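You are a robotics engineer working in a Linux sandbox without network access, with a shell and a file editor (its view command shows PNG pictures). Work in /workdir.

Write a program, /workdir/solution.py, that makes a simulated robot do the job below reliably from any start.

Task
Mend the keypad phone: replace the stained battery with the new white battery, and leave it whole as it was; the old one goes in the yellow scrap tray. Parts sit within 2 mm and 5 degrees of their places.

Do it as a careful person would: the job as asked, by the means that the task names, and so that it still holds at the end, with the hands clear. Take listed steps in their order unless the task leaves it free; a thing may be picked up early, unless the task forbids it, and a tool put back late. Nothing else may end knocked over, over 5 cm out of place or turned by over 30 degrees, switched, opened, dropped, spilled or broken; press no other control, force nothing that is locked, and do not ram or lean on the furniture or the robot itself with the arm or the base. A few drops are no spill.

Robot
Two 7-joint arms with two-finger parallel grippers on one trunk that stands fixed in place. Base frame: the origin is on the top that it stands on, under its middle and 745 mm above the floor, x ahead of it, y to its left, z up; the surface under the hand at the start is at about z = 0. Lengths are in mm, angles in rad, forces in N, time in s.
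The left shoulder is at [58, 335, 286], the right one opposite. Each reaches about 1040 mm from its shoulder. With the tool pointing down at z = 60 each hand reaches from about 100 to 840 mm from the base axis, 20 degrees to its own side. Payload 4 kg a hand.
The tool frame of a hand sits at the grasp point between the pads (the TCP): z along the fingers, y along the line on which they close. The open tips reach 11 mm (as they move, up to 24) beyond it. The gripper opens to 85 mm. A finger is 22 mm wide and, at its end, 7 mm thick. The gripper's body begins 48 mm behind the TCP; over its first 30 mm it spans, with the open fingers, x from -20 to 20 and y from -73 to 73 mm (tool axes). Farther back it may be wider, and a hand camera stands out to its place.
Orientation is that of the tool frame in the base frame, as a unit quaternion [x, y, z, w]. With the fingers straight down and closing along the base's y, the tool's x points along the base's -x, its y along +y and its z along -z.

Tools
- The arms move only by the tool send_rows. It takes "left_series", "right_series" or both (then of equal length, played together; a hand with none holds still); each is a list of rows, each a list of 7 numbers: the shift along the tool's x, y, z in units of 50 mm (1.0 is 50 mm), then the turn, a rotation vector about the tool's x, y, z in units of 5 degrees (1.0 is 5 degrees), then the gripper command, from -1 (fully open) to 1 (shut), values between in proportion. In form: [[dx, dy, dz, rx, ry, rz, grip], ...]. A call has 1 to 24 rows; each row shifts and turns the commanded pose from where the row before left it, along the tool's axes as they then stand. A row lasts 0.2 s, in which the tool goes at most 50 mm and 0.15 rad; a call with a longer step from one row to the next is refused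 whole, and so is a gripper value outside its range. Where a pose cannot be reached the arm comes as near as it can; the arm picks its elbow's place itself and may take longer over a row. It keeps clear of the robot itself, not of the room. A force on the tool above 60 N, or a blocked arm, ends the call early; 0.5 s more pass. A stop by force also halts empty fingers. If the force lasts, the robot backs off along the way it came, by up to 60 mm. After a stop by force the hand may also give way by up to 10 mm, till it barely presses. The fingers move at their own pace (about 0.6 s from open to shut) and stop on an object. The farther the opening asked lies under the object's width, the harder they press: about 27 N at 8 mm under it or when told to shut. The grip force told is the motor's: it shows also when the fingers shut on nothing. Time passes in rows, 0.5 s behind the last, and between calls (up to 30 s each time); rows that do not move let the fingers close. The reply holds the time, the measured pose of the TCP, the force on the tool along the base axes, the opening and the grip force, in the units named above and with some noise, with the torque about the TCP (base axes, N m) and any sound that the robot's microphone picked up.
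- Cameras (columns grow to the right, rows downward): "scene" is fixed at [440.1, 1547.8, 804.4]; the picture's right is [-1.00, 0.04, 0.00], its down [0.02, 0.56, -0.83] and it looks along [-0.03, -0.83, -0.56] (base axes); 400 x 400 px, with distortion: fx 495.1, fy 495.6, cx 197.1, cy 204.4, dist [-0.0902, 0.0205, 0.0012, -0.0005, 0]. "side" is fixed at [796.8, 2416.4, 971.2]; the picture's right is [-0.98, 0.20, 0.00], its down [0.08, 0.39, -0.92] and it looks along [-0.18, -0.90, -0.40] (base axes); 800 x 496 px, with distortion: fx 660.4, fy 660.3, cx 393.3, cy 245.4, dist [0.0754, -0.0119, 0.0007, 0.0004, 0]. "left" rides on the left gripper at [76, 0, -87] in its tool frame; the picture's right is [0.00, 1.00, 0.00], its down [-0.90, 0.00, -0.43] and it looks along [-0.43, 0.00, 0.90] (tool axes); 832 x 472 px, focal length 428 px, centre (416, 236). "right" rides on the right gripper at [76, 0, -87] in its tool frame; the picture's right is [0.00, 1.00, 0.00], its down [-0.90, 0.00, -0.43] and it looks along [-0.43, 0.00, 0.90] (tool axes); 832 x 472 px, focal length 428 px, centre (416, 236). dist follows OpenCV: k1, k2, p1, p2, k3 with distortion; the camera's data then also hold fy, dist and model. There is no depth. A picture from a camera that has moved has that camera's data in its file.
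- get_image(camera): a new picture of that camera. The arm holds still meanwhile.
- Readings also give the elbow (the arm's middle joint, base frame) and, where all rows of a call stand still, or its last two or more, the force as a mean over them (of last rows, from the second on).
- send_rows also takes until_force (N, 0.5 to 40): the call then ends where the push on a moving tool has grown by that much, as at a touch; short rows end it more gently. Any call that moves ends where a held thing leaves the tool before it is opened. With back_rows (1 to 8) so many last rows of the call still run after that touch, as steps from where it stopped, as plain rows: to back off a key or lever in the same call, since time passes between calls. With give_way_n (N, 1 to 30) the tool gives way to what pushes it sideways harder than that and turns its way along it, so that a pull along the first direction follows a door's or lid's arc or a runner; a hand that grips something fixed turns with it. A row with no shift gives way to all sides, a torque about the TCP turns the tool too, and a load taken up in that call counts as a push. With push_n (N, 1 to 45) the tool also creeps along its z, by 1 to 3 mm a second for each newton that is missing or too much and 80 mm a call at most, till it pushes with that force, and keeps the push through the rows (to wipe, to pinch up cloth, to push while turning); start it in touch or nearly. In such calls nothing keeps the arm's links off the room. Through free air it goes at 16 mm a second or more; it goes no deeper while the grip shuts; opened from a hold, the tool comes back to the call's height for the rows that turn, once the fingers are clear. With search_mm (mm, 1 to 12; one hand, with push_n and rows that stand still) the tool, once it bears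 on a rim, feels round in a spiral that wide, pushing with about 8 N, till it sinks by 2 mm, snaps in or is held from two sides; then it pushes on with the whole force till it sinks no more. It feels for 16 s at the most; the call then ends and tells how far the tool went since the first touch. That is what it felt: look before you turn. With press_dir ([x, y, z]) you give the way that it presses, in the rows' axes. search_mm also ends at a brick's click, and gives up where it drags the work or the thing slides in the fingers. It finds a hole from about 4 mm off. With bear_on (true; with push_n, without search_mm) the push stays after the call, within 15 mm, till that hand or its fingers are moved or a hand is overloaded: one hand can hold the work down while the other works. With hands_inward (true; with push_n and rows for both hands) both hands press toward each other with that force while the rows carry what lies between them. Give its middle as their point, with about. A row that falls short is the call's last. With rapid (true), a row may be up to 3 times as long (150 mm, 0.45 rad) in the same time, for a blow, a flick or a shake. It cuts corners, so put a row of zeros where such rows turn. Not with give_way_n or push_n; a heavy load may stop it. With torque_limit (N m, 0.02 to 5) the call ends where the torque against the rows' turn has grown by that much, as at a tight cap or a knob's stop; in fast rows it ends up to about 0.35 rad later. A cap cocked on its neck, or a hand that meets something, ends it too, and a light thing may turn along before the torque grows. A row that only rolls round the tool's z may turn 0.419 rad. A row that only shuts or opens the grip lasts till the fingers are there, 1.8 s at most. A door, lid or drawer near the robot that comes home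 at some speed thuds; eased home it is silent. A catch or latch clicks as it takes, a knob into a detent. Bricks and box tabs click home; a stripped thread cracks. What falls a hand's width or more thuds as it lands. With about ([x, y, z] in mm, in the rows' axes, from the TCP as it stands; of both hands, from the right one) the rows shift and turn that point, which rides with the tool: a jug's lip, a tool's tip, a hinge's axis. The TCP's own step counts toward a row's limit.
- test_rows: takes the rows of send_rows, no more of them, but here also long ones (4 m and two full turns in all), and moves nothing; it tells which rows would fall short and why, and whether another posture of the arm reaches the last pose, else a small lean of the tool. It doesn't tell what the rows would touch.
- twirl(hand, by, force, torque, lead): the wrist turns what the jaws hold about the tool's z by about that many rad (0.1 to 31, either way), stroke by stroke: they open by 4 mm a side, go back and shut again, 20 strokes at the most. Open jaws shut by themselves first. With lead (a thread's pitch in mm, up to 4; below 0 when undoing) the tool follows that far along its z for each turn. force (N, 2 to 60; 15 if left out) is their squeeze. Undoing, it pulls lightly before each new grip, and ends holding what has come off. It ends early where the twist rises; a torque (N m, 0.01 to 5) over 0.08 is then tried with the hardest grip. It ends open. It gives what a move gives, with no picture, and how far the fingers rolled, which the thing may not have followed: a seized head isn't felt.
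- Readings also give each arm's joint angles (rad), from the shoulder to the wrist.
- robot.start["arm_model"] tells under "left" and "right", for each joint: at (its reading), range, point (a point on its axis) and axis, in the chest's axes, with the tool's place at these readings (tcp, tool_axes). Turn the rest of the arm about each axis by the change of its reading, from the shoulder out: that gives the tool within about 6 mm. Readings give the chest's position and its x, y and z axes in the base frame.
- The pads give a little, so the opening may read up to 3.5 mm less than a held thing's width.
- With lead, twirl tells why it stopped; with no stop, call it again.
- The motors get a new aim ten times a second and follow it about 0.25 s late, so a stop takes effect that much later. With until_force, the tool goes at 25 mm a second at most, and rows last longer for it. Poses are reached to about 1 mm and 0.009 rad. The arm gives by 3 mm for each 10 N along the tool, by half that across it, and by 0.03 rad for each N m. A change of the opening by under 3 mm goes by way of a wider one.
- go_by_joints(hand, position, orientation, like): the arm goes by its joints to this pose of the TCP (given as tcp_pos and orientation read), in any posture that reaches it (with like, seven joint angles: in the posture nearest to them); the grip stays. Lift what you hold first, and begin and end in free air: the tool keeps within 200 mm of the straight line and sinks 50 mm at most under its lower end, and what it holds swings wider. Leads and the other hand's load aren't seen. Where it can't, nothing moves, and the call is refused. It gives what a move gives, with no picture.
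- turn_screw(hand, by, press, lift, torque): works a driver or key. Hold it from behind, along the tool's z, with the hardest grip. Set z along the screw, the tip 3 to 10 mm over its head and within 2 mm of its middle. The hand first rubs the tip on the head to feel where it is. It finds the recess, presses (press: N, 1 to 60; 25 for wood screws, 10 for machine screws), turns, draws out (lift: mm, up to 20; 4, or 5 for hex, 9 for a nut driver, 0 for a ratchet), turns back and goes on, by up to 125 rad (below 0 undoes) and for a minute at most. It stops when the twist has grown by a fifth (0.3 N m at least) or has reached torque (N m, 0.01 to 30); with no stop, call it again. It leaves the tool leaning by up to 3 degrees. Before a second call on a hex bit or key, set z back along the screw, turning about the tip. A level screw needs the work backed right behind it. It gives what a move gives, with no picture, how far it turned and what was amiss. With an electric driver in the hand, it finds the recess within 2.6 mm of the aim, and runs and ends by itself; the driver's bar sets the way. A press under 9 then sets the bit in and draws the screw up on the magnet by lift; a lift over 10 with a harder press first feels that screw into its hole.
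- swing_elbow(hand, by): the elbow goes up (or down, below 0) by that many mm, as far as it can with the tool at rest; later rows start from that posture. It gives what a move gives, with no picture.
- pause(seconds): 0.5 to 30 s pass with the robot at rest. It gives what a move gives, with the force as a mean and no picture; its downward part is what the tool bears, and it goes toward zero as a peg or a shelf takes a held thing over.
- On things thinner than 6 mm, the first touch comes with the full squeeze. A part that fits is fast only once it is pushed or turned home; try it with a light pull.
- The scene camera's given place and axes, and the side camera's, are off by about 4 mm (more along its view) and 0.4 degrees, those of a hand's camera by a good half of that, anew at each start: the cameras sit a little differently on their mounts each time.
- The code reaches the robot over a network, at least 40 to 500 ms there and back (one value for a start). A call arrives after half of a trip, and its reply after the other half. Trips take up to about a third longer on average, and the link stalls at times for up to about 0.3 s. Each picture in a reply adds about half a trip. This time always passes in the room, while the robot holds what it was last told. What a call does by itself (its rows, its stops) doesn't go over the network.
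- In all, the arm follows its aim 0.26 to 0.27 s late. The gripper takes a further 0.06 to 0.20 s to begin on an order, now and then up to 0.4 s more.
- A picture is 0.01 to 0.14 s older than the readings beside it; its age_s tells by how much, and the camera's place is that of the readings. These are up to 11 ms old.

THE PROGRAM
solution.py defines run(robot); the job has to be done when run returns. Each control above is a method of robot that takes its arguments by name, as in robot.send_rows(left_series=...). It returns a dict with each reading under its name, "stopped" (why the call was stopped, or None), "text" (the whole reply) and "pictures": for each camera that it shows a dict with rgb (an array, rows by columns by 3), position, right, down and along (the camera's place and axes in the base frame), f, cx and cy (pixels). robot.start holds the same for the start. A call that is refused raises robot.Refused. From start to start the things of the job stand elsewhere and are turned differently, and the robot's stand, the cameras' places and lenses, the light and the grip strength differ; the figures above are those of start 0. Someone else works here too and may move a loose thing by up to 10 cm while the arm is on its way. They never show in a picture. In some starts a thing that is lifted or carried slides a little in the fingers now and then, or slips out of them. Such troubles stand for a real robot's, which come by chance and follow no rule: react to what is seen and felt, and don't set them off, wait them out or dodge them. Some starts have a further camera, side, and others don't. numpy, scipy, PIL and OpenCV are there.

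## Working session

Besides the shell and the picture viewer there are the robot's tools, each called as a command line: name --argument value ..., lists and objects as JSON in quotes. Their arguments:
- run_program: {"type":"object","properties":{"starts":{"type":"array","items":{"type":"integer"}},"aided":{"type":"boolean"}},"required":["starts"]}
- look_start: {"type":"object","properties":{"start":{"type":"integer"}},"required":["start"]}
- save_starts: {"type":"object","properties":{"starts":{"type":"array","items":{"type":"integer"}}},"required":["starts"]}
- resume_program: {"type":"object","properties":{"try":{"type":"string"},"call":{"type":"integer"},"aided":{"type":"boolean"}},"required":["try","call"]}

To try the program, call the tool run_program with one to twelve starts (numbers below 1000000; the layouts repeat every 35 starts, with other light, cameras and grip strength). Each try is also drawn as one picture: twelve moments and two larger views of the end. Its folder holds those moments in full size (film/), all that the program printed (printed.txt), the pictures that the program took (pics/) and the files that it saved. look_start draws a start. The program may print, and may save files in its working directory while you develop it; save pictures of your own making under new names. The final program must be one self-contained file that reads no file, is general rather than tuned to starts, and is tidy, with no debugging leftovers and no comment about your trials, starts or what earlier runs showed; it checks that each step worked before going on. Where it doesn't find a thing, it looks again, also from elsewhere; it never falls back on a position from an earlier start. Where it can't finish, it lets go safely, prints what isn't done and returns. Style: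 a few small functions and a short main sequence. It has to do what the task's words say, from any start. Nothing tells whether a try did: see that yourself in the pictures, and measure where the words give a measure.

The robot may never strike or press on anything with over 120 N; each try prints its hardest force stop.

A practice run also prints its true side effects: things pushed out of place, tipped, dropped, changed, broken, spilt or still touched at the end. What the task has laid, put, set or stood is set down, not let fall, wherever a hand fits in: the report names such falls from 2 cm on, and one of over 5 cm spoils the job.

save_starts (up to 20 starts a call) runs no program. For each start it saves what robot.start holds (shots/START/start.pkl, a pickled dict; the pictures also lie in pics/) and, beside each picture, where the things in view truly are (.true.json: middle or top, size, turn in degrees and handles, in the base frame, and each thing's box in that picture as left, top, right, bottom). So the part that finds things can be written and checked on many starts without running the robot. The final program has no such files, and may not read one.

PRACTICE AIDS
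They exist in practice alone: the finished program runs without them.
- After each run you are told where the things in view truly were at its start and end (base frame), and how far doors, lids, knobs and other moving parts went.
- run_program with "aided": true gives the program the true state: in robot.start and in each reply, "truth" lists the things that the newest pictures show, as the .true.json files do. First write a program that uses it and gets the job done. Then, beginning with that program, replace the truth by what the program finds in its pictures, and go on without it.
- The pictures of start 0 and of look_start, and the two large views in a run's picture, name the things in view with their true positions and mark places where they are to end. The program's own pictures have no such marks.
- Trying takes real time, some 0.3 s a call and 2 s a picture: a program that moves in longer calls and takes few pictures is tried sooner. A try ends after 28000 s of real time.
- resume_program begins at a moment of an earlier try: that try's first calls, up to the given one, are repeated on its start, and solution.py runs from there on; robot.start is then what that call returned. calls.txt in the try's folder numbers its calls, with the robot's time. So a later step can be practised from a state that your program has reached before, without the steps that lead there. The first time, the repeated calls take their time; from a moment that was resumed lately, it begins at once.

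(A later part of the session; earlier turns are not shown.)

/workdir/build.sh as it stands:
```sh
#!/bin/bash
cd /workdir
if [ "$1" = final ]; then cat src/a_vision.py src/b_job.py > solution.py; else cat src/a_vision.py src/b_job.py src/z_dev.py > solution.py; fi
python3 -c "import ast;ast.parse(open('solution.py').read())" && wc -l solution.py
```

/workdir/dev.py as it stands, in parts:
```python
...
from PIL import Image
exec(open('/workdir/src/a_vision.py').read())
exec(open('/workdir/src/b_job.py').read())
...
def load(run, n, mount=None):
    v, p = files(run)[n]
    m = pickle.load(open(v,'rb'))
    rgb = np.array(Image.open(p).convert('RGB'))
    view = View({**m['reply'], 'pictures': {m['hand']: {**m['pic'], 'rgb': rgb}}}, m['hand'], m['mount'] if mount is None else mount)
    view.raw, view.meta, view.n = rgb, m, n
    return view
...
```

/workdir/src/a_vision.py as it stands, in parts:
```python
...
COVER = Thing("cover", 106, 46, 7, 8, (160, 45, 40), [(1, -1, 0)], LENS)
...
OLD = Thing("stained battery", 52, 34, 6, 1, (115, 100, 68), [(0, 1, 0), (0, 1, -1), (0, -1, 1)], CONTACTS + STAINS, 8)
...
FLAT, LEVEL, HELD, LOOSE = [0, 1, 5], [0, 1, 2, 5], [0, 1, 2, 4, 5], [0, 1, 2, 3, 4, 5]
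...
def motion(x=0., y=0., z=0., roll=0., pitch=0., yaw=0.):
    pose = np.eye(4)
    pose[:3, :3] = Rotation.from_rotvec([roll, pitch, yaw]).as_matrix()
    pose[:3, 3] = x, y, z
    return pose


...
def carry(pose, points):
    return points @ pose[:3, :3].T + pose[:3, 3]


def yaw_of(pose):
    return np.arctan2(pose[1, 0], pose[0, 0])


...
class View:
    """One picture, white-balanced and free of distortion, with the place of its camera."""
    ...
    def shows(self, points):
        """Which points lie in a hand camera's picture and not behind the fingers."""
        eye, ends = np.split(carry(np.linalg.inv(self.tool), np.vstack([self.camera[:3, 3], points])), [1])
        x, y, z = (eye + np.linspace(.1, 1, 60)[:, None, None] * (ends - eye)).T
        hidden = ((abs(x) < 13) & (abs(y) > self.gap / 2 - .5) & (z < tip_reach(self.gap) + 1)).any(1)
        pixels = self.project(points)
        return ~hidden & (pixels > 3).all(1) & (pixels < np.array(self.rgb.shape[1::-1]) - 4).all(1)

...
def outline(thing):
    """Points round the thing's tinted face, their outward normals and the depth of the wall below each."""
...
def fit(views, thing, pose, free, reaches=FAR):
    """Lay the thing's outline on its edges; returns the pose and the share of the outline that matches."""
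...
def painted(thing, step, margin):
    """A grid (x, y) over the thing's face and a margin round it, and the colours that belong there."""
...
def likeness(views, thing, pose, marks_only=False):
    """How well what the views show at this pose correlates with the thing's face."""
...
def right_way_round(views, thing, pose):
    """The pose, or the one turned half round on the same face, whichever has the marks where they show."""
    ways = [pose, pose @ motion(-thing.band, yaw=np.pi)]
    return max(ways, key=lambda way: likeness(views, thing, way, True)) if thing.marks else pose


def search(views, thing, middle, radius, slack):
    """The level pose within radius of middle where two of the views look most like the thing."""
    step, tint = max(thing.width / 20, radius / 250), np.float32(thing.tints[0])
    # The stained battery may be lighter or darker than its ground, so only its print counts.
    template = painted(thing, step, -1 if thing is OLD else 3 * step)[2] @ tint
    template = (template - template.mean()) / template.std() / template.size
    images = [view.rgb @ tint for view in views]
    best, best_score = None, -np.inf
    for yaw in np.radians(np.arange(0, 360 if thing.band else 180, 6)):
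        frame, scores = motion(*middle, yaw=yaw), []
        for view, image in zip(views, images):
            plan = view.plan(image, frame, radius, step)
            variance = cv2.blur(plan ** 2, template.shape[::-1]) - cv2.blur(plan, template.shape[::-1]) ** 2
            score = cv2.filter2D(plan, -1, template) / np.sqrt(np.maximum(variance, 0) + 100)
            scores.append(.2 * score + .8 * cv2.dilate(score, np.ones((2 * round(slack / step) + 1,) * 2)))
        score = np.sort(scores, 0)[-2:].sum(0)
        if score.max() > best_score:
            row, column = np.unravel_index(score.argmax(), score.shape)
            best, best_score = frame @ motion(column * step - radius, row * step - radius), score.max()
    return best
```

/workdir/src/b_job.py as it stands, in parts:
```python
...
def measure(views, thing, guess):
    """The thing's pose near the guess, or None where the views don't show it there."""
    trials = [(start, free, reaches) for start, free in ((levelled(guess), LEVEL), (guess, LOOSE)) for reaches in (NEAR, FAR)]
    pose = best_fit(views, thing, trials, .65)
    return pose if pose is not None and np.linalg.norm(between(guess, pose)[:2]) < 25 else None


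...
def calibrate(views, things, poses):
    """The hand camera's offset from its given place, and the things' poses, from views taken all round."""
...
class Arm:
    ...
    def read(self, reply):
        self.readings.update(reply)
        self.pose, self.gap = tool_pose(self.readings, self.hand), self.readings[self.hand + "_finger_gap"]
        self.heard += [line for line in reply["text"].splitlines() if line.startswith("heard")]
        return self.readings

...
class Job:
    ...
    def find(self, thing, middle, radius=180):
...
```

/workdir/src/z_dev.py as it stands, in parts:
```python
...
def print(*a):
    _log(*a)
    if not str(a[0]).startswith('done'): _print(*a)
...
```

```bash
cd /workdir && cat src/b_job.py && cat src/z_dev.py
```

```text
def tilt_of(pose):
    return np.arccos(np.clip(pose[2, 2], -1, 1))


def levelled(pose):
    return motion(*pose[:3, 3], yaw=yaw_of(pose))


def raised(pose, by):
    return motion(z=by) @ pose


def best_fit(views, thing, trials, least):
    """The fit that matches best, and over least, of the trials (guess, free, reaches); the earlier wins a close race."""
    best = None
    for trial in trials:
        pose, match = fit(views, thing, *trial)
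        if match > least and tilt_of(pose) < .8 and right_way_round(views, thing, pose) is pose:
            best, least = pose, match + .04
        if least > 1:
            break
    return best


def measure(views, thing, guess):
    """The thing's pose near the guess, or None where the views don't show it there."""
    trials = [(start, free, reaches) for start, free in ((levelled(guess), LEVEL), (guess, LOOSE)) for reaches in (NEAR, FAR)]
    pose = best_fit(views, thing, trials, .65)
    return pose if pose is not None and np.linalg.norm(between(guess, pose)[:2]) < 25 else None


def recognise(views, thing, middle, radius):
    """The thing's pose within radius of middle if two views agree on it, else None."""
    for rise in (0, 18, -14):
        guess = search(views, thing, middle + [0, 0, rise], radius, 4)
        showing = [view for view in views if view.shows(carry(guess, outline(thing)[0])).mean() > .7]
        if len(showing) > 1:
            rough = fit(showing, thing, guess, LEVEL)[0]
            for pose in (measure(showing, thing, right_way_round(showing, thing, start)) for start in (rough, guess)):
                if pose is None or abs(pose[2, 3] - middle[2]) > 45:
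                    continue
                if not thing.marks or likeness(showing, thing, pose) > .7:
                    return pose
    return None


def calibrate(views, things, poses):
    """The hand camera's offset from its given place, and the things' poses, from views taken all round."""
    mount = np.eye(4)
    for reach in (8, 4, 2, 1, 1):
        marks = [[edges(view, thing, pose, reach) for view in views] for thing, pose in zip(things, poses)]

        def moved(change):
            return (motion(*change[:3], *change[3:6] * .01),
                    [pose @ motion(*c[:3], yaw=c[3] * .02) for pose, c in zip(poses, change[6:].reshape(-1, 4))])

        def residuals(change):
            offset, tried = moved(change)
            return np.concatenate([misses(view, pose, mark, offset) for pose, seen in zip(tried, marks)
                                   for view, mark in zip(views, seen)] + [.1 * change])

        change = least_squares(residuals, np.zeros(6 + 4 * len(things)), loss="cauchy", f_scale=reach / 2, ftol=1e-4).x
        offset, poses = moved(change)
        mount = mount @ offset
        for view in views:
            view.camera = view.camera @ offset
    return mount, poses


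def free_spot(views, holder, shoulder):
    """A pose on the bare table, beside the holder, with room for the cover and the fingers."""
    step, radius = 2, 300
    frame = raised(holder, -HOLDER.height)
    x, y = np.meshgrid(*[np.arange(-radius, radius + 1, step)] * 2)
    beside = (np.maximum(abs(x) - HOLDER.length / 2, abs(y) - HOLDER.width / 2) // 15 == 1)
    bare = np.zeros(x.shape, bool)
    for view in views:
        plan = np.log(view.plan(view.rgb, frame, radius, step) + 5)
        off = plan - np.median(plan[beside], 0)
        relief = cv2.morphologyEx(plan.mean(2), cv2.MORPH_GRADIENT, np.ones((3, 3)))
        plain = (np.ptp(off, axis=2) < .22) & (abs(off.mean(2)) < .5) & (relief < .12)
        _, patches = cv2.connectedComponents(plain.astype(np.uint8), connectivity=4)
        bare |= plain & (patches == np.bincount(patches[beside & plain], minlength=1).argmax())
    room = step * cv2.distanceTransform(np.pad(bare, 1).astype(np.uint8), cv2.DIST_L2, 5)[1:-1, 1:-1]
    room = cv2.erode(room, np.ones((1, 31)))
    inward = carry(np.linalg.inv(frame), shoulder[None])[0]
    worth = np.minimum(room, 70) - .05 * np.hypot(x, y) - .03 * np.hypot(x - inward[0], y - inward[1])
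    best = worth.argmax()
    if room.flat[best] < 38:
        raise Unfinished("found no free place on the table for the cover")
    return frame @ motion(x.flat[best], y.flat[best], COVER.height)


# ---------------------------------------------------------------- moving

BAY = motion(-9, 0, -1.5)       # the battery's top in the frame of the closed cover
OVERVIEW = 320                  # TCP height at which the hand clears everything on the bench
WRIST, ARM_REACH = 310, 715     # TCP to wrist; the most from shoulder to wrist
GRIP_DEPTH = 5                  # fingertips under a gripped thing's top
SQUEEZE = 12                    # opening asked under a thing's width, for the full grip
NUDGES = [(0, 0)] * 3 + [(.8, 0), (-.8, 0), (0, .8), (0, -.8), (1.5, 0), (-1.5, 0), (0, 0)]


class Unfinished(Exception):
    """A step that could not be done."""


class Arm:
    """One arm with its gripper and camera."""

    def __init__(self, robot, hand):
        self.robot, self.hand = robot, hand
        self.shoulder = np.add(robot.start["chest position"], robot.start["arm_model"][hand]["point"][1])
        self.mount, self.opening, self.heard, self.readings = np.eye(4), 85, [], {}
        self.read(robot.start)
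        self.aim = self.pose

    def read(self, reply):
        self.readings.update(reply)
        self.pose, self.gap = tool_pose(self.readings, self.hand), self.readings[self.hand + "_finger_gap"]
        self.heard += [line for line in reply["text"].splitlines() if line.startswith("heard")]
        return self.readings

    def look(self):
        return View(self.read(self.robot.get_image(camera=self.hand)), self.hand, self.mount)

    def send(self, steps, **options):
        rows = [[*map(float, step / ([50] * 3 + [np.radians(5)] * 3)), 1 - 2 * self.opening / 85] for step in steps]
        return self.read(self.robot.send_rows(**{self.hand + "_series": rows}, **options))["stopped"]

    def open_to(self, opening):
        self.opening = opening
        if self.send([np.zeros(6)]):
            self.aim = self.pose

    def holds(self, thing):
        return self.opening < thing.width and abs(self.gap - thing.width) < 4

    def outward(self, place):
        return np.arctan2(*(place - self.shoulder)[1::-1])

    def reaches(self, pose):
        return np.linalg.norm(pose[:3, 3] - WRIST * pose[:3, 2] - self.shoulder) < ARM_REACH

    def path(self, goal, pace):
        """Poses on the straight way to the goal; the wrist turns the way round that its range allows."""
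        def heading(pose):
            outward = self.outward(pose[:3, 3])
            return outward + (yaw_of(pose) - outward + np.pi) % (2 * np.pi) - np.pi

        turn, shift = heading(goal) - heading(self.aim), goal[:3, 3] - self.aim[:3, 3]
        lean = between(self.aim, motion(yaw=-turn) @ goal)[3:]
        count = int(max(np.linalg.norm(shift) / pace, (abs(turn) + np.linalg.norm(lean)) / .14)) + 1
        start = motion(*-self.aim[:3, 3]) @ self.aim
        return [motion(*self.aim[:3, 3] + t * shift, yaw=t * turn) @ start @ motion(0, 0, 0, *t * lean)
                for t in np.linspace(0, 1, count + 1)]

    def move(self, goal, pace=35, **options):
        """Go straight to the goal at pace mm a row; False if the arm was stopped on the way."""
        path = self.path(goal, pace)
        steps = [between(a, b) for a, b in zip(path, path[1:])]
        for first in range(0, len(steps), 24):
            if self.send(steps[first:first + 24], **options):
                self.aim = self.pose
                return False
        # The joints stick a little; after a slow move, the next one makes up half of what is left.
        self.aim = goal @ motion(*between(goal, self.pose) / 2) if pace < 5 else goal
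        return True

    def travel(self, goal, pace=35):
        """Go to the goal with the level part of the way at the greater of the two heights."""
        rise = goal[2, 3] - self.aim[2, 3]
        corner = raised(self.aim, rise) if rise > 0 else raised(goal, -rise)
        return (abs(rise) < 3 or self.move(corner, pace)) and self.move(goal, pace)

    def feel(self, goal, force=3, pace=1.5):
        """Creep to the goal; False if something was touched first."""
        return self.move(goal, pace, until_force=force)

    def settle(self, goal):
        for _ in range(5):
            if np.abs(between(goal, self.pose)[:3]).max() < .7 or not self.feel(goal, 5):
                break
        return np.abs(between(goal, self.pose)[:3]).max() < 2


def pointing_down(pose, pitch=0.):
    """The tool pose at this place with its camera toward the pose's x; pitch leans the wrist away from it."""
    return pose @ motion(pitch=-pitch) @ motion(roll=np.pi)


def grip_pose(arm, thing, pose):
    """Where the tool grips the thing's long sides, leaning as far as it must to reach."""
    side = np.sign(np.cos(yaw_of(pose) - arm.outward(pose[:3, 3])))
    for lean in np.radians(np.arange(0, 41, 2)):
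        tips = motion(-side * min(20 * lean, 8), 0, 11 * np.sin(lean) - GRIP_DEPTH)
        grip = pointing_down(pose @ tips, side * lean) @ motion(z=-tip_reach(thing.width))
        if arm.reaches(raised(grip, 50)):
            break
    return grip


# ---------------------------------------------------------------- the job

class Job:
    """The repair, with what is known of the bench so far."""

    def __init__(self, robot):
        views = [View(robot.start, camera) for camera in robot.start["pictures"]]
        self.guess = search(views, COVER, (450, 0, 38), 900, 12)
        self.arm = Arm(robot, "left" if self.guess[1, 3] > 0 else "right")

    def viewpoints(self, middle):
        """Tool poses to look from: straight up from where the hand is, then round about the middle."""
        arm = self.arm
        x, y, z = arm.aim[:3, 3]
        for height in np.arange(z + 60, OVERVIEW, 70):
            yield pointing_down(motion(x, y, height, yaw=yaw_of(arm.aim)), .35)
        frame = motion(*middle[:2], OVERVIEW, yaw=arm.outward(middle))
        for ahead, aside in ((-60, 0), (40, 0), (-10, 90), (-10, -90), (-160, 90), (-160, -90), (130, 90), (130, -90)):
            place = frame @ motion(ahead, aside)
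            while not arm.reaches(pointing_down(place, .35)):
                place = motion(*.05 * (arm.shoulder - place[:3, 3])[:2]) @ place
            yield pointing_down(place, .35)

    def find(self, thing, middle, radius=180):
        views = []
        for viewpoint in self.viewpoints(middle):
            self.arm.travel(viewpoint)
            views = views[-2:] + [self.arm.look()]
            pose = recognise(views, thing, middle, radius) if len(views) > 1 else None
            if pose is not None:
                return pose
        raise Unfinished(f"could not find the {thing.name}")

    def survey(self):
        """Find the phone, the tray and the new battery, and true up the hand camera on the phone."""
        arm, middle = self.arm, self.guess[:3, 3]
        arm.move(raised(arm.aim, max(0, OVERVIEW - arm.aim[2, 3])))
        for _ in range(3):
            cover = levelled(self.find(COVER, middle, 350))
            views = []
            for height, turn, pitch in ((120, 0, .4), (85, .9, 0), (85, -.9, 0), (70, 0, -.25), (60, 0, .1)):
                arm.travel(pointing_down(cover @ motion(z=height, yaw=turn), pitch))
                views.append(arm.look())
            mount, poses = calibrate(views, (COVER, HOLDER), (cover, raised(cover, -25)))
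            if fit(views, COVER, poses[0], FLAT, (1,))[1] > .7 and np.abs(mount[:3, 3]).max() < 12:
                break
        else:
            raise Unfinished("could not measure the phone")
        arm.mount = arm.mount @ mount
        self.cover, self.holder = poses
        self.cover_seat = np.linalg.inv(self.holder) @ self.cover
        self.table = self.holder[2, 3] - HOLDER.height
        views = []
        for ahead in (100, 40, -30, -100):
            arm.travel(pointing_down(motion(*self.cover[:2, 3], OVERVIEW, yaw=yaw_of(self.cover)) @ motion(ahead), .35))
            views.append(arm.look())
        self.spot = free_spot(views, self.holder, arm.shoulder)
        self.tray, self.new = (self.sight(views, thing, height) for thing, height in ((TRAY, 28), (NEW, 19)))

    def sight(self, views, thing, height):
        middle = np.r_[self.holder[:2, 3], self.table + height]
        pose = recognise(views, thing, middle, 400)
        return self.find(thing, middle, 450) if pose is None else pose

    def find_again(self, thing, pose):
        return self.find(thing, np.r_[pose[:2, 3], self.table + max(thing.height, 20)])

    def locate(self, thing, guess):
        pose = measure([self.arm.look()], thing, guess)
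        return self.find_again(thing, guess) if pose is None else pose

    def close_in(self, thing, pose):
        """Bring the open fingers round the thing, looking on the way; its pose, or None if it isn't there."""
        arm, views = self.arm, []
        arm.travel(grip_pose(arm, thing, pose @ motion(z=50)))
        for height, pace, leeway in ((14, 4.5, 25), (0, 2.5, 3)):
            views.append(arm.look())
            seen = measure(views, thing, pose)
            if seen is None or np.linalg.norm(between(pose, seen)[:2]) > leeway:
                return None
            pose = seen
            if not arm.feel(grip_pose(arm, thing, pose @ motion(z=height)), 4, pace):
                break
        if not arm.settle(grip_pose(arm, thing, pose)):
            return None
        seen = measure([arm.look()], thing, pose)
        return pose if seen is not None and np.linalg.norm(between(pose, seen)[:2]) < 3 else None

    def pick(self, thing, pose):
        """Take the thing and lift it just over the phone's height; returns its pose in the tool's frame."""
        arm = self.arm
        for attempt in range(6):
            arm.open_to(thing.width + (14, 8)[attempt % 3 == 2])
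            seen = self.close_in(thing, pose)
            if seen is not None:
                arm.open_to(thing.width - SQUEEZE)
                held = np.linalg.inv(arm.pose) @ seen
                if arm.holds(thing):
                    arm.feel(raised(arm.aim, 7), 20, 2)
                    arm.move(raised(arm.aim, max(3, self.carry_height(thing) - (arm.aim @ held)[2, 3])), 12)
                if arm.holds(thing):
                    return held
                arm.open_to(thing.width + 14)
            arm.move(raised(arm.aim, 15), 10)
            pose = self.find_again(thing, pose)
        raise Unfinished(f"could not pick up the {thing.name}")

    def carry_height(self, thing):
        return (self.holder @ self.cover_seat)[2, 3] + 9 + thing.height

    def bring(self, thing, held, place):
        """Carry the held thing to over the place; False if it was lost on the way."""
        goal = raised(place, self.carry_height(thing) - place[2, 3]) @ np.linalg.inv(held)
        for _ in range(2):
            if self.arm.holds(thing) and self.arm.travel(goal, 20):
                break
        return self.arm.holds(thing)

    def set_down(self, thing, goal):
        """Lower the tool toward the goal till the thing bears on something, and let go."""
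        arm = self.arm
        if arm.aim[2, 3] < goal[2, 3] + 10 or arm.feel(raised(goal, 7), 3, 4.5):
            arm.feel(raised(goal, -8))
        self.let_go(thing)

    def let_go(self, thing):
        self.arm.open_to(thing.width + 12)
        self.arm.move(raised(self.arm.aim, 40), 15)

    def track_holder(self, view):
        pose, match = fit([view], HOLDER, self.holder, FLAT, NEAR)
        if match > .45:
            self.holder = pose
        else:
            pose = levelled(self.find(HOLDER, self.holder[:3, 3]))
            pose = min(pose, pose @ motion(yaw=np.pi), key=lambda p: abs(between(self.holder, p)[5]))
            self.holder = raised(pose, self.holder[2, 3] - pose[2, 3])
        return match > .45

    def in_hand(self, view, thing, held):
        """The held thing's pose in the tool's frame as the view shows it, since it may have slid."""
        guess = view.tool @ held
        trials = [(guess @ motion(x, pitch=pitch), HELD, NEAR) for pitch in (0, -.15, .15, -.3, .3) for x in (0, -5, 5, -10, 10)]
        pose = best_fit([view], thing, trials, .5)
        return held if pose is None else np.linalg.inv(view.tool) @ pose

    def insert(self, thing, held, seat):
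        """Lower the held thing into its seat (a pose in the holder's frame), press it home and let go."""
        arm = self.arm
        if not self.bring(thing, held, self.holder @ seat):
            return
        for nudge in NUDGES:
            view = arm.look()
            if not arm.holds(thing):
                return
            held = self.in_hand(view, thing, held)
            if not self.track_holder(view):
                self.bring(thing, held, self.holder @ seat)
                continue
            goal = self.holder @ seat @ motion(*nudge) @ np.linalg.inv(held)
            arm.feel(raised(goal, 10), 3, 2.5) and arm.feel(raised(goal, 7.5)) and arm.feel(raised(goal, -2), 3, 1)
            if arm.pose[2, 3] - goal[2, 3] < 3.4:
                arm.feel(raised(goal, -7), 12, 1)
                break
            arm.move(raised(arm.aim, 6), 2)
        if arm.holds(thing):
            self.set_down(thing, arm.aim)

    def is_seated(self, thing, seat):
        view = self.arm.look()
        pose = measure([view], thing, self.holder @ seat) if self.track_holder(view) else None
        if pose is None:
            return False
        off = between(self.holder @ seat, pose)
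        return np.linalg.norm(off[:2]) < 1.8 and off[2] < 1.8 and np.linalg.norm(off[3:]) < .04

    def transfer(self, thing, pose, put):
        """Pick the thing and put it, anew from wherever it ends up, till put says that it is in place."""
        for _ in range(8):
            held = self.pick(thing, pose)
            if put(held):
                return
            pose = self.find_again(thing, self.arm.pose @ held)
        raise Unfinished(f"could not put the {thing.name} in its place")

    def lay_cover_aside(self, held):
        if not self.bring(COVER, held, self.spot):
            return False
        self.set_down(COVER, self.spot @ np.linalg.inv(held))
        self.cover = self.locate(COVER, self.spot)
        return self.cover[2, 3] < self.table + COVER.height + 4

    def over_tray(self, held):
        """The old battery's pose on the tray's floor, once the hand has carried it there and seen the tray."""
        for _ in range(4):
            place = motion(*self.tray[:2, 3], self.table + 4 + OLD.height, yaw=yaw_of(self.arm.aim @ held))
            if not self.bring(OLD, held, place):
                return None
            seen, match = fit([self.arm.look()], TRAY, self.tray, FLAT)
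            if match > .5 and np.linalg.norm(between(self.tray, seen)[:2]) < 8:
                return place
            self.tray = levelled(self.find_again(TRAY, self.tray))
        raise Unfinished("could not bring the stained battery over the tray")

    def scrap_old(self, held):
        place = self.over_tray(held)
        if place is None:
            battery = self.find_again(OLD, self.arm.pose @ held)
        else:
            self.set_down(OLD, place @ np.linalg.inv(held))
            battery = self.locate(OLD, place)
        self.tray = levelled(self.locate(TRAY, self.tray))
        x, y, z = between(self.tray, battery)[:3]
        return abs(x) < TRAY.length / 2 and abs(y) < TRAY.width / 2 and z < -10

    def fit_new(self, held):
        self.insert(NEW, held, self.cover_seat @ BAY)
        return self.is_seated(NEW, self.cover_seat @ BAY)

    def fit_cover(self, held):
        self.arm.heard.clear()
        self.insert(COVER, held, self.cover_seat)
        latch = [sound for sound in self.arm.heard if "snap" in sound or "pop" in sound]
        return bool(latch) and latch[-1].rfind("snap") > latch[-1].rfind("pop") and self.is_seated(COVER, self.cover_seat)

    def withdraw(self):
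        """Set down whatever is still held and take the hand clear."""
        arm = self.arm
        for thing in (COVER, NEW):
            if arm.holds(thing):
                self.set_down(thing, raised(arm.aim, 25 - arm.aim[2, 3]))
        arm.move(raised(arm.aim, max(0, 180 - arm.aim[2, 3])))
        arm.open_to(85)


def run(robot):
    job = Job(robot)
    steps = [("find the phone and the parts", job.survey),
             ("take the cover off", lambda: job.transfer(COVER, job.cover, job.lay_cover_aside)),
             ("put the stained battery in the tray",
              lambda: job.transfer(OLD, job.holder @ job.cover_seat @ BAY, job.scrap_old)),
             ("fit the white battery", lambda: job.transfer(NEW, job.new, job.fit_new)),
             ("snap the cover on", lambda: job.transfer(COVER, job.cover, job.fit_cover))]
    try:
        while steps:
            steps[0][1]()
            print("done:", steps.pop(0)[0])
    except (Unfinished, robot.Refused) as reason:
        print(f"stopped: {reason}; not done: " + ", ".join(name for name, _ in steps))
    job.withdraw()


# ================= development logging (not part of the final program)
import pickle as _pk, time as _tm, traceback as _tb, sys as _sys, re as _re
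np.set_printoptions(precision=2, suppress=True, linewidth=220)
_LOG = open('log.txt', 'w', buffering=1)
_print = print
def _log(*a):
    _print(*a, file=_LOG)
def print(*a):
    _log(*a)
    if not str(a[0]).startswith('done'): _print(*a)
def _show(p):
    return None if p is None else np.r_[p[:3,3], np.degrees(Rotation.from_matrix(p[:3,:3]).as_euler('xyz'))]
def _s(p):
    return '[' + ' '.join(f'{x:.2f}' for x in _show(p)) + ']'
_N = {'call': 0, 'truth': {}}
_NAMES = {'cover':'red battery cover','holder':'iron phone holder','tray':'scrap tray','white battery':'white battery','stained battery':'stained battery','battery in the tray':'stained battery'}
def _tr(thing):
    t = _N['truth'].get(_NAMES[thing.name])
    return '' if t is None else f"TRUE {t['centre']} {t.get('yaw')} {t.get('tilt')}"
_read = Arm.read
def _read2(self, reply):
    r = _read(self, reply)
    self.last = dict(r)
    for t in reply.get('truth') or []:
        if 'centre' in t: _N['truth'][t['name']] = t
    return r
Arm.read = _read2
def _who():
    return '<'.join(f.name for f in _tb.extract_stack()[::-1] if not f.name.startswith('_') and f.name not in ('<lambda>','run','transfer','<genexpr>','<module>','main','move'))[:48]
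_send = Arm.send
def _send2(self, steps, **o):
    r = _send(self, steps, **o); _N['call'] += 1
    ex = [_re.sub(r'\(\w+ hand\): the force on the tool changed.*', 'TOUCH', l)[:130] for l in self.last['text'].split('\n') if not l.startswith(('left','right','chest','time','stops so far'))]
    p = _show(self.pose); p[3] = (p[3] + 360) % 360 - 180
    _log(f"  {_N['call']} t{self.last['time']} {_who()} n{len(steps)}", ' '.join(f'{x:.1f}' for x in p), 'f', round(float(np.linalg.norm(self.last[self.hand+'_contact_force']))), 'gap', self.gap, ex or '')
    return r
Arm.send = _send2
_look = Arm.look
def _look2(self):
    v = _look(self); _N['call'] += 1; v.n = _N['call']
    r = self.last
    _pk.dump({'reply': {k: r[k] for k in r if k != 'pictures'}, 'pic': {k: x for k, x in r['pictures'][self.hand].items() if k != 'rgb'}, 'mount': self.mount, 'hand': self.hand, 'who': _who()}, open(f"v{_N['call']:03d}.pkl", 'wb'))
    _log(f"  {_N['call']} LOOK {_who()}", r['text'] if r['text'] != 'taken' else '')
    return v
Arm.look = _look2
_fit = fit
def fit(views, thing, pose, free, *a):
    p, m = _fit(views, thing, pose, free, *a)
    _log(f"     FIT {thing.name} {[getattr(v,'n',0) for v in views]} free{len(free)} match {m:.2f}", _s(p), _tr(thing))
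    return p, m
_cal = calibrate
def calibrate(*a):
    m, ps = _cal(*a); _log('     CAL', _s(m), [_s(p) for p in ps]); return m, ps
_spot = free_spot
def free_spot(v, h, s):
    p = _spot(v, h, s); _log('     SPOT', _s(p), between(h, p)[:2]); return p
_inh = Job.in_hand
def _inh2(self, view, thing, held):
    h = _inh(self, view, thing, held); _log('     INHAND', thing.name, _s(h @ motion(roll=np.pi)), 'was', _s(held @ motion(roll=np.pi))); return h
Job.in_hand = _inh2
_seat = Job.is_seated
def _seat2(self, thing, seat):
    r = _seat(self, thing, seat); _log('     SEATED', thing.name, r, _s(self.holder @ seat)); return r
Job.is_seated = _seat2
```

```bash
cd /workdir && python3 - <<'E'
import re
a=open('src/a_vision.py').read()
old=a[a.index('def search(views'):]
new='''def search(views, thing, middle, radius, slack):
    """Level poses within radius of middle where two of the views look like the thing: the best, and the best elsewhere."""
    step, tint = max(thing.width / 20, radius / 250), np.float32(thing.tints[0])
    # The stained battery may be lighter or darker than its ground, so only its print counts.
    template = painted(thing, step, -1 if thing is OLD else 3 * step)[2] @ tint
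    template = (template - template.mean()) / template.std() / template.size
    images, finds = [view.rgb @ tint for view in views], []
    for yaw in np.radians(np.arange(0, 360 if thing.band else 180, 6)):
        frame, scores = motion(*middle, yaw=yaw), []
        for view, image in zip(views, images):
            plan = view.plan(image, frame, radius, step)
            variance = cv2.blur(plan ** 2, template.shape[::-1]) - cv2.blur(plan, template.shape[::-1]) ** 2
            score = cv2.filter2D(plan, -1, template) / np.sqrt(np.maximum(variance, 0) + 100)
            scores.append(.2 * score + .8 * cv2.dilate(score, np.ones((2 * round(slack / step) + 1,) * 2)))
        score = np.sort(scores, 0)[-2:].sum(0)
        for _ in range(2):
            _, peak, _, cell = cv2.minMaxLoc(score)
            finds.append((peak, frame @ motion(*np.multiply(cell, step) - radius)))
            cv2.circle(score, cell, round(thing.width / step), -2, cv2.FILLED)
    poses = [pose for _, pose in sorted(finds, key=lambda find: -find[0])]
    return poses[0], next(pose for pose in poses if np.linalg.norm((pose - poses[0])[:2, 3]) > .9 * thing.width)
'''
a=a.replace(old,new)
open('src/a_vision.py','w').write(a)
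b=open('src/b_job.py').read()
old=b[b.index('def recognise('):b.index('def calibrate(')]
new='''def confirm(views, thing, guess):
    """The thing's pose near a rough guess if two views show its outline and its marks there, else None."""
    views = [view for view in views if view.shows(carry(guess, outline(thing)[0])).mean() > .7]
    for start in (fit(views, thing, guess, LEVEL)[0], guess) if len(views) > 1 else ():
        pose = measure(views, thing, right_way_round(views, thing, start))
        if pose is None:
            continue
        if not thing.marks or likeness(views, thing, pose) > .7 and likeness(views, thing, pose, True) > .35:
            return pose
    return None


def recognise(views, thing, middle, radius):
    """The thing's pose within radius of middle and at about its height, or None."""
    for rise in (0, 18, -14):
        for guess in search(views, thing, middle + [0, 0, rise], radius, 4):
            pose = confirm(views, thing, guess)
            if pose is not None and -22 < pose[2, 3] - middle[2] < 35:
                return pose
    return None


'''
b=b.replace(old,new)
b=b.replace("self.guess = search(views, COVER, (450, 0, 38), 900, 12)","self.guess = search(views, COVER, (450, 0, 38), 900, 12)[0]")
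open('src/b_job.py','w').write(b)
E
cat t_search.py; echo ------; cat t_rec.py; echo -----; cat dev.py; echo ----; cat scan.py
```

```text
import sys,time,pickle,json,glob
exec(open('src/a_vision.py').read())
np.set_printoptions(precision=2,suppress=True)
for s in range(35):
    st=pickle.load(open(f'shots/{s}/start.pkl','rb'))
    th={}
    for f in glob.glob(f'shots/{s}/pics/*.true.json'):
        for t in json.load(open(f))['things']: th[t['name']]=t
    views=[View(st,c) for c in st['pictures'] if c!='side']
    t0=time.time()
    p=search(views,COVER,(450,0,38),900,12)
    print(s, p[:2,3]-th['keypad phone']['centre'][:2], round((np.degrees(yaw_of(p))-th['keypad phone']['yaw']+90)%180-90), round(search.score,2), round(time.time()-t0,1))
------
from t_bat2 import *
import sys, time
# recognise() on every run of consecutive find views, against the truth
NAMES = {'cover':'red battery cover','white battery':'white battery','stained battery':'stained battery'}
for run in sys.argv[1:]:
    F = files(run); ns = sorted(F); truth = {}; prev = []
    out = []
    for n in ns:
        m = pickle.load(open(F[n][0],'rb'))
        for t in m['reply'].get('truth') or []:
            if 'centre' in t: truth[t['name']] = t
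        if 'find_again' not in m['who']: prev = []; continue
        prev = prev[-2:] + [load(run, n)]
        if len(prev) < 2: continue
        for th in (OLD, NEW):
            t = truth.get(NAMES[th.name])
            if t is None: continue
            c = np.array(t['centre']) + [0,0,3]
            vis = sum(v.shows(c + np.array([[20,20,0],[-20,-20,0],[20,-20,0],[-20,20,0]])).all() for v in prev)
            t0 = time.time(); p = recognise(prev, th, np.r_[c[:2]+[40,-30], 20], 180)
            ok = 'none' if p is None else ('ok' if np.linalg.norm(p[:3,3]-c) < 6 else 'WRONG %s' % show(p))
            out.append(f"{n}{th.name[0]}{vis}:{ok}" + (f"({time.time()-t0:.0f}s)" if p is None else ''))
    print(run, ' '.join(out), flush=True)
-----
import glob, pickle, os, numpy as np, cv2
from PIL import Image
exec(open('/workdir/src/a_vision.py').read())
exec(open('/workdir/src/b_job.py').read())
np.set_printoptions(precision=2, suppress=True, linewidth=220)
def show(p):
    return None if p is None else np.r_[p[:3,3], np.degrees(Rotation.from_matrix(p[:3,:3]).as_euler('xyz'))]
def files(run):
    d = '/workdir/runs/' + run.rstrip('/')
    vs = sorted(glob.glob(d+'/v*.pkl'))
    ps = sorted(p for p in glob.glob(d+'/pics/*.png') if not os.path.basename(p).startswith('000'))
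    return {int(os.path.basename(v)[1:-4]): (v, p) for v, p in zip(vs, ps)}
def load(run, n, mount=None):
    v, p = files(run)[n]
    m = pickle.load(open(v,'rb'))
    rgb = np.array(Image.open(p).convert('RGB'))
    view = View({**m['reply'], 'pictures': {m['hand']: {**m['pic'], 'rgb': rgb}}}, m['hand'], m['mount'] if mount is None else mount)
    view.raw, view.meta, view.n = rgb, m, n
    return view
def draw(view, items=(), scale=1):
    im = cv2.resize(view.raw, None, fx=scale, fy=scale, interpolation=cv2.INTER_CUBIC)
    for thing, pose in items:
        for u in view.project(carry(pose, outline(thing)[0])):
            cv2.circle(im, (int((u[0]+.5)*scale), int((u[1]+.5)*scale)), 1, (0,255,0), -1)
    cv2.putText(im, str(view.n), (5,20), 0, .7, (255,255,0), 2)
    return im
def sheet(ims, out, cols=2, scale=1):
    ims = [cv2.resize(i, None, fx=scale, fy=scale, interpolation=cv2.INTER_AREA if scale<1 else cv2.INTER_CUBIC) for i in ims]
    h = max(i.shape[0] for i in ims); w = max(i.shape[1] for i in ims)
    M = np.zeros((h*((len(ims)+cols-1)//cols), w*cols, 3), np.uint8)
    for k,i in enumerate(ims): M[k//cols*h:k//cols*h+i.shape[0], k%cols*w:k%cols*w+i.shape[1]] = i
    Image.fromarray(M).save(out)
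def views(run, ns, out='/workdir/v1.png', cols=2, scale=1):
    sheet([draw(load(run, n)) for n in ns], out, cols, scale)
----
import sys, glob, re
for d in sorted(glob.glob(f'runs/{sys.argv[1]}_start*'), key=lambda d: int(d.split('start')[1])):
    L = open(d+'/log.txt').read().split('\n'); out = []; last = ''; fa = False; n = 0
    for l in L:
        m = re.match(r'\s+(\d+) ', l)
        if m: n = m[1]
        if 'find_again' in l and not fa: out.append(f'{n}:AGAIN')
        if m: fa = 'find_again' in l
        if 'left the tool' in l: out.append(f'{n}:LOST')
        if 'stopped' in l and 'TOUCH' not in l and 'left the tool' not in l: out.append(f'{n}:' + l[l.find('stopped'):][:90])
        if 'TOUCH' in l and ('close_in' in l or 'feel<pick' in l): out.append(f'{n}:TOUCH-pick')
        if 'heard' in l:
            h = re.findall(r"heard: ([^']*)", l)
            if h not in (['pop'], ['snap']): out.append(f'{n}:{h}')
        if 'short' in l: out.append(f'{n}:short')
        if 'INHAND' in l:
            a, b = [[float(x) for x in g.split()] for g in re.findall(r'\[(.*?)\]', l)]
            big = max(abs(x-y) for x, y in zip(a, b)) > 1.6
            out.append(f"{n}:in-{l.split()[1][0]}" + (f"(slid {[round(x-y,1) for x,y in zip(a,b)]})" if big else ''))
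        if 'SEATED' in l and 'False' in l: out.append(f'{n}:NOTSEATED')
        if l.startswith('done'): out.append('|')
    print(d.split('start')[1], ' '.join(out), f'[{n}]')
```

```bash
cd /workdir && cat > t_search.py <<'E'
import sys,time,pickle,json,glob
exec(open('src/a_vision.py').read())
np.set_printoptions(precision=1,suppress=True)
for s in range(35):
    st=pickle.load(open(f'shots/{s}/start.pkl','rb'))
    th={}
    for f in glob.glob(f'shots/{s}/pics/*.true.json'):
        for t in json.load(open(f))['things']: th[t['name']]=t
    out=[]
    for cams in (['scene','left','right'], list(st['pictures'])):
        views=[View(st,c) for c in cams]
        t0=time.time()
        p,q=search(views,COVER,(450,0,38),900,12)
        out += [p[:2,3]-th['keypad phone']['centre'][:2], round((np.degrees(yaw_of(p))-th['keypad phone']['yaw']+90)%180-90)]
        if 'side' not in st['pictures']: break
    print(s, *out, round(time.time()-t0,1), th['red battery cover']['centre'][2] if 'red battery cover' in th else None, flush=True)
E
(python3 t_search.py > a.txt 2>&1 &) ; timeout 560 python3 t_rec.py 013_start1 013_start2 013_start3 013_start4 013_start9 013_start11; cat a.txt
```

```text
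013_start1 77s2:ok 77w0:none(7s) 88s2:ok 88w0:ok 121s2:none(6s) 121w2:ok 132s2:none(7s) 132w2:ok 135s3:none(10s) 135w3:ok 138s3:none(10s) 138w3:ok 140s3:none(9s) 140w3:ok 142s2:none(9s) 142w2:ok 144s1:none(9s) 144w1:none(7s) 146s1:none(7s) 146w1:none(8s) 148s2:none(9s) 148w2:ok 150s2:none(9s) 150w2:ok 152s1:none(8s) 152w1:none(8s)
013_start2 79s2:ok 79w0:none(5s) 82s3:ok 82w0:none(8s) 84s3:ok 84w0:none(10s) 86s3:ok 86w0:none(9s) 88s3:ok 88w0:none(10s) 90s3:ok 90w0:none(9s) 92s3:ok 92w0:none(7s) 94s2:WRONG [327.93 392.38   1.72   0.     0.    45.58] 94w0:none(7s) 96s2:ok 96w0:none(9s)
013_start3 79s2:ok 79w0:none(7s) 90s2:ok 90w1:ok 93s3:ok 93w2:ok 96s2:ok 96w2:ok 98s1:none(7s) 98w2:ok 100s0:none(7s) 100w1:ok 102s1:none(7s) 102w1:ok 113s1:ok 113w1:ok 116s2:ok 116w2:ok 119s2:ok 119w2:WRONG [445.21 660.54  13.97   0.     0.    31.28] 121s1:WRONG [325.28 392.36   2.51   0.     0.    44.43] 121w2:ok 123s0:none(7s) 123w1:ok 125s1:none(7s) 125w1:ok 127s2:ok 127w0:ok 129s3:ok 129w0:none(10s) 131s2:ok 131w1:none(10s) 133s2:ok 133w2:ok
013_start4 
013_start9 97s0:none(7s) 97w2:ok
013_start11 47s2:ok 47w2:ok 64s0:none(6s) 64w1:ok 83s2:ok 83w1:none(6s) 131s2:ok 131w0:none(7s) 134s3:ok 134w0:none(9s) 145s2:ok 145w1:ok 148s3:ok 148w2:ok 151s2:ok 151w2:ok 153s1:ok 153w2:ok 155s0:none(7s) 155w2:ok 157s1:none(7s) 157w3:ok 159s2:ok 159w2:ok 161s3:ok 161w1:none(10s) 163s2:ok 163w1:none(11s) 165s1:ok 165w2:ok
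0 [0.5 0.7] 3 [0.5 0.7] 3 9.0 35.0
1 [0.2 3.8] 3 [-2.2  1.2] 3 9.2 35.0
2 [-3.7 -3. ] -3 [-3.7 -3. ] -3 9.7 35.0
3 [-4.6  0.5] 3 [-4.6  0.5] 3 9.4 35.0
4 [ 1.3 -3.3] -3 [ 1.3 -3.3] -3 9.0 35.0
5 [0.5 0.7] 3 [0.5 0.7] 3 9.0 35.0
6 [-5.9  3.6] 3 [-2.   3.4] -3 9.1 35.0
7 [-1.1 -0.6] -3 [-1.1 -0.6] -3 9.1 35.0
8 [ 3.2 -1.7] 3 [ 3.2 -1.7] 3 9.0 35.0
9 [ 0.8 -4.4] 3 [ 0.8 -4.4] 3 9.2 35.0
10 [0.5 0.7] 3 [0.5 0.7] 3 9.1 35.0
11 [5.6 1. ] 3 [5.6 1. ] 3 9.0 35.0
12 [-3.7 -3. ] -3 [-3.7 -3. ] -3 9.0 35.0
13 [5.3 6.1] 3 [5.3 6.1] 3 9.5 35.0
14 [-1.1 -0.6] -3 [-1.1 -0.6] -3 9.0 35.0
15 [-1.3 -5.7] -3 [-1.1 -0.6] -3 9.0 35.0
16 [-1.9 -2. ] 3 [7.7 8.7] 3 9.1 35.0
17 [-2.2  3.1] 3 [-2.2  3.1] 3 9.3 35.0
18 [0.5 0.7] 3 [0.5 0.7] 3 9.2 35.0
19 [1.6 1.8] -3 [1.6 1.8] -3 8.9 35.0
20 [-1.1 -0.6] -3 [-1.1 -0.6] -3 9.0 35.0
21 [-3.5  2.1] -3 [-1.1 -0.6] -3 9.2 35.0
22 [ 3.2 -1.7] 3 [ 3.2 -1.7] 3 9.6 35.0
23 [4.3 4.2] -3 [4.3 4.2] -3 9.1 35.0
24 [0.5 0.7] 3 [0.5 0.7] 3 9.0 35.0
25 [-5.9  4.7] -3 [-1.1 -0.6] -3 8.8 35.0
26 [ 1.3 -3.3] -3 [ 1.3 -3.3] -3 9.3 35.0
27 [-1.3 -5.7] -3 [-1.3 -5.7] -3 8.7 35.0
28 [-1.1 -0.6] -3 [-1.1 -0.6] -3 9.2 35.0
```

```bash
cd /workdir && sleep 60; tail -7 a.txt; ./build.sh
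```

```text
27 [-1.3 -5.7] -3 [-1.3 -5.7] -3 8.7 35.0
28 [-1.1 -0.6] -3 [-1.1 -0.6] -3 9.2 35.0
29 [ 0.8 -4.4] 3 [ 0.8 -4.4] 3 10.3 35.0
30 [-0.8  4.5] -3 [-0.8  4.5] -3 9.8 35.0
31 [7.  6.6] -3 [7.  6.6] -3 8.7 35.0
32 [-3.7 -3. ] -3 [-3.7 -3. ] -3 9.1 35.0
33 [0.5 0.7] 3 [0.5 0.7] 3 9.0 35.0
759 solution.py
```

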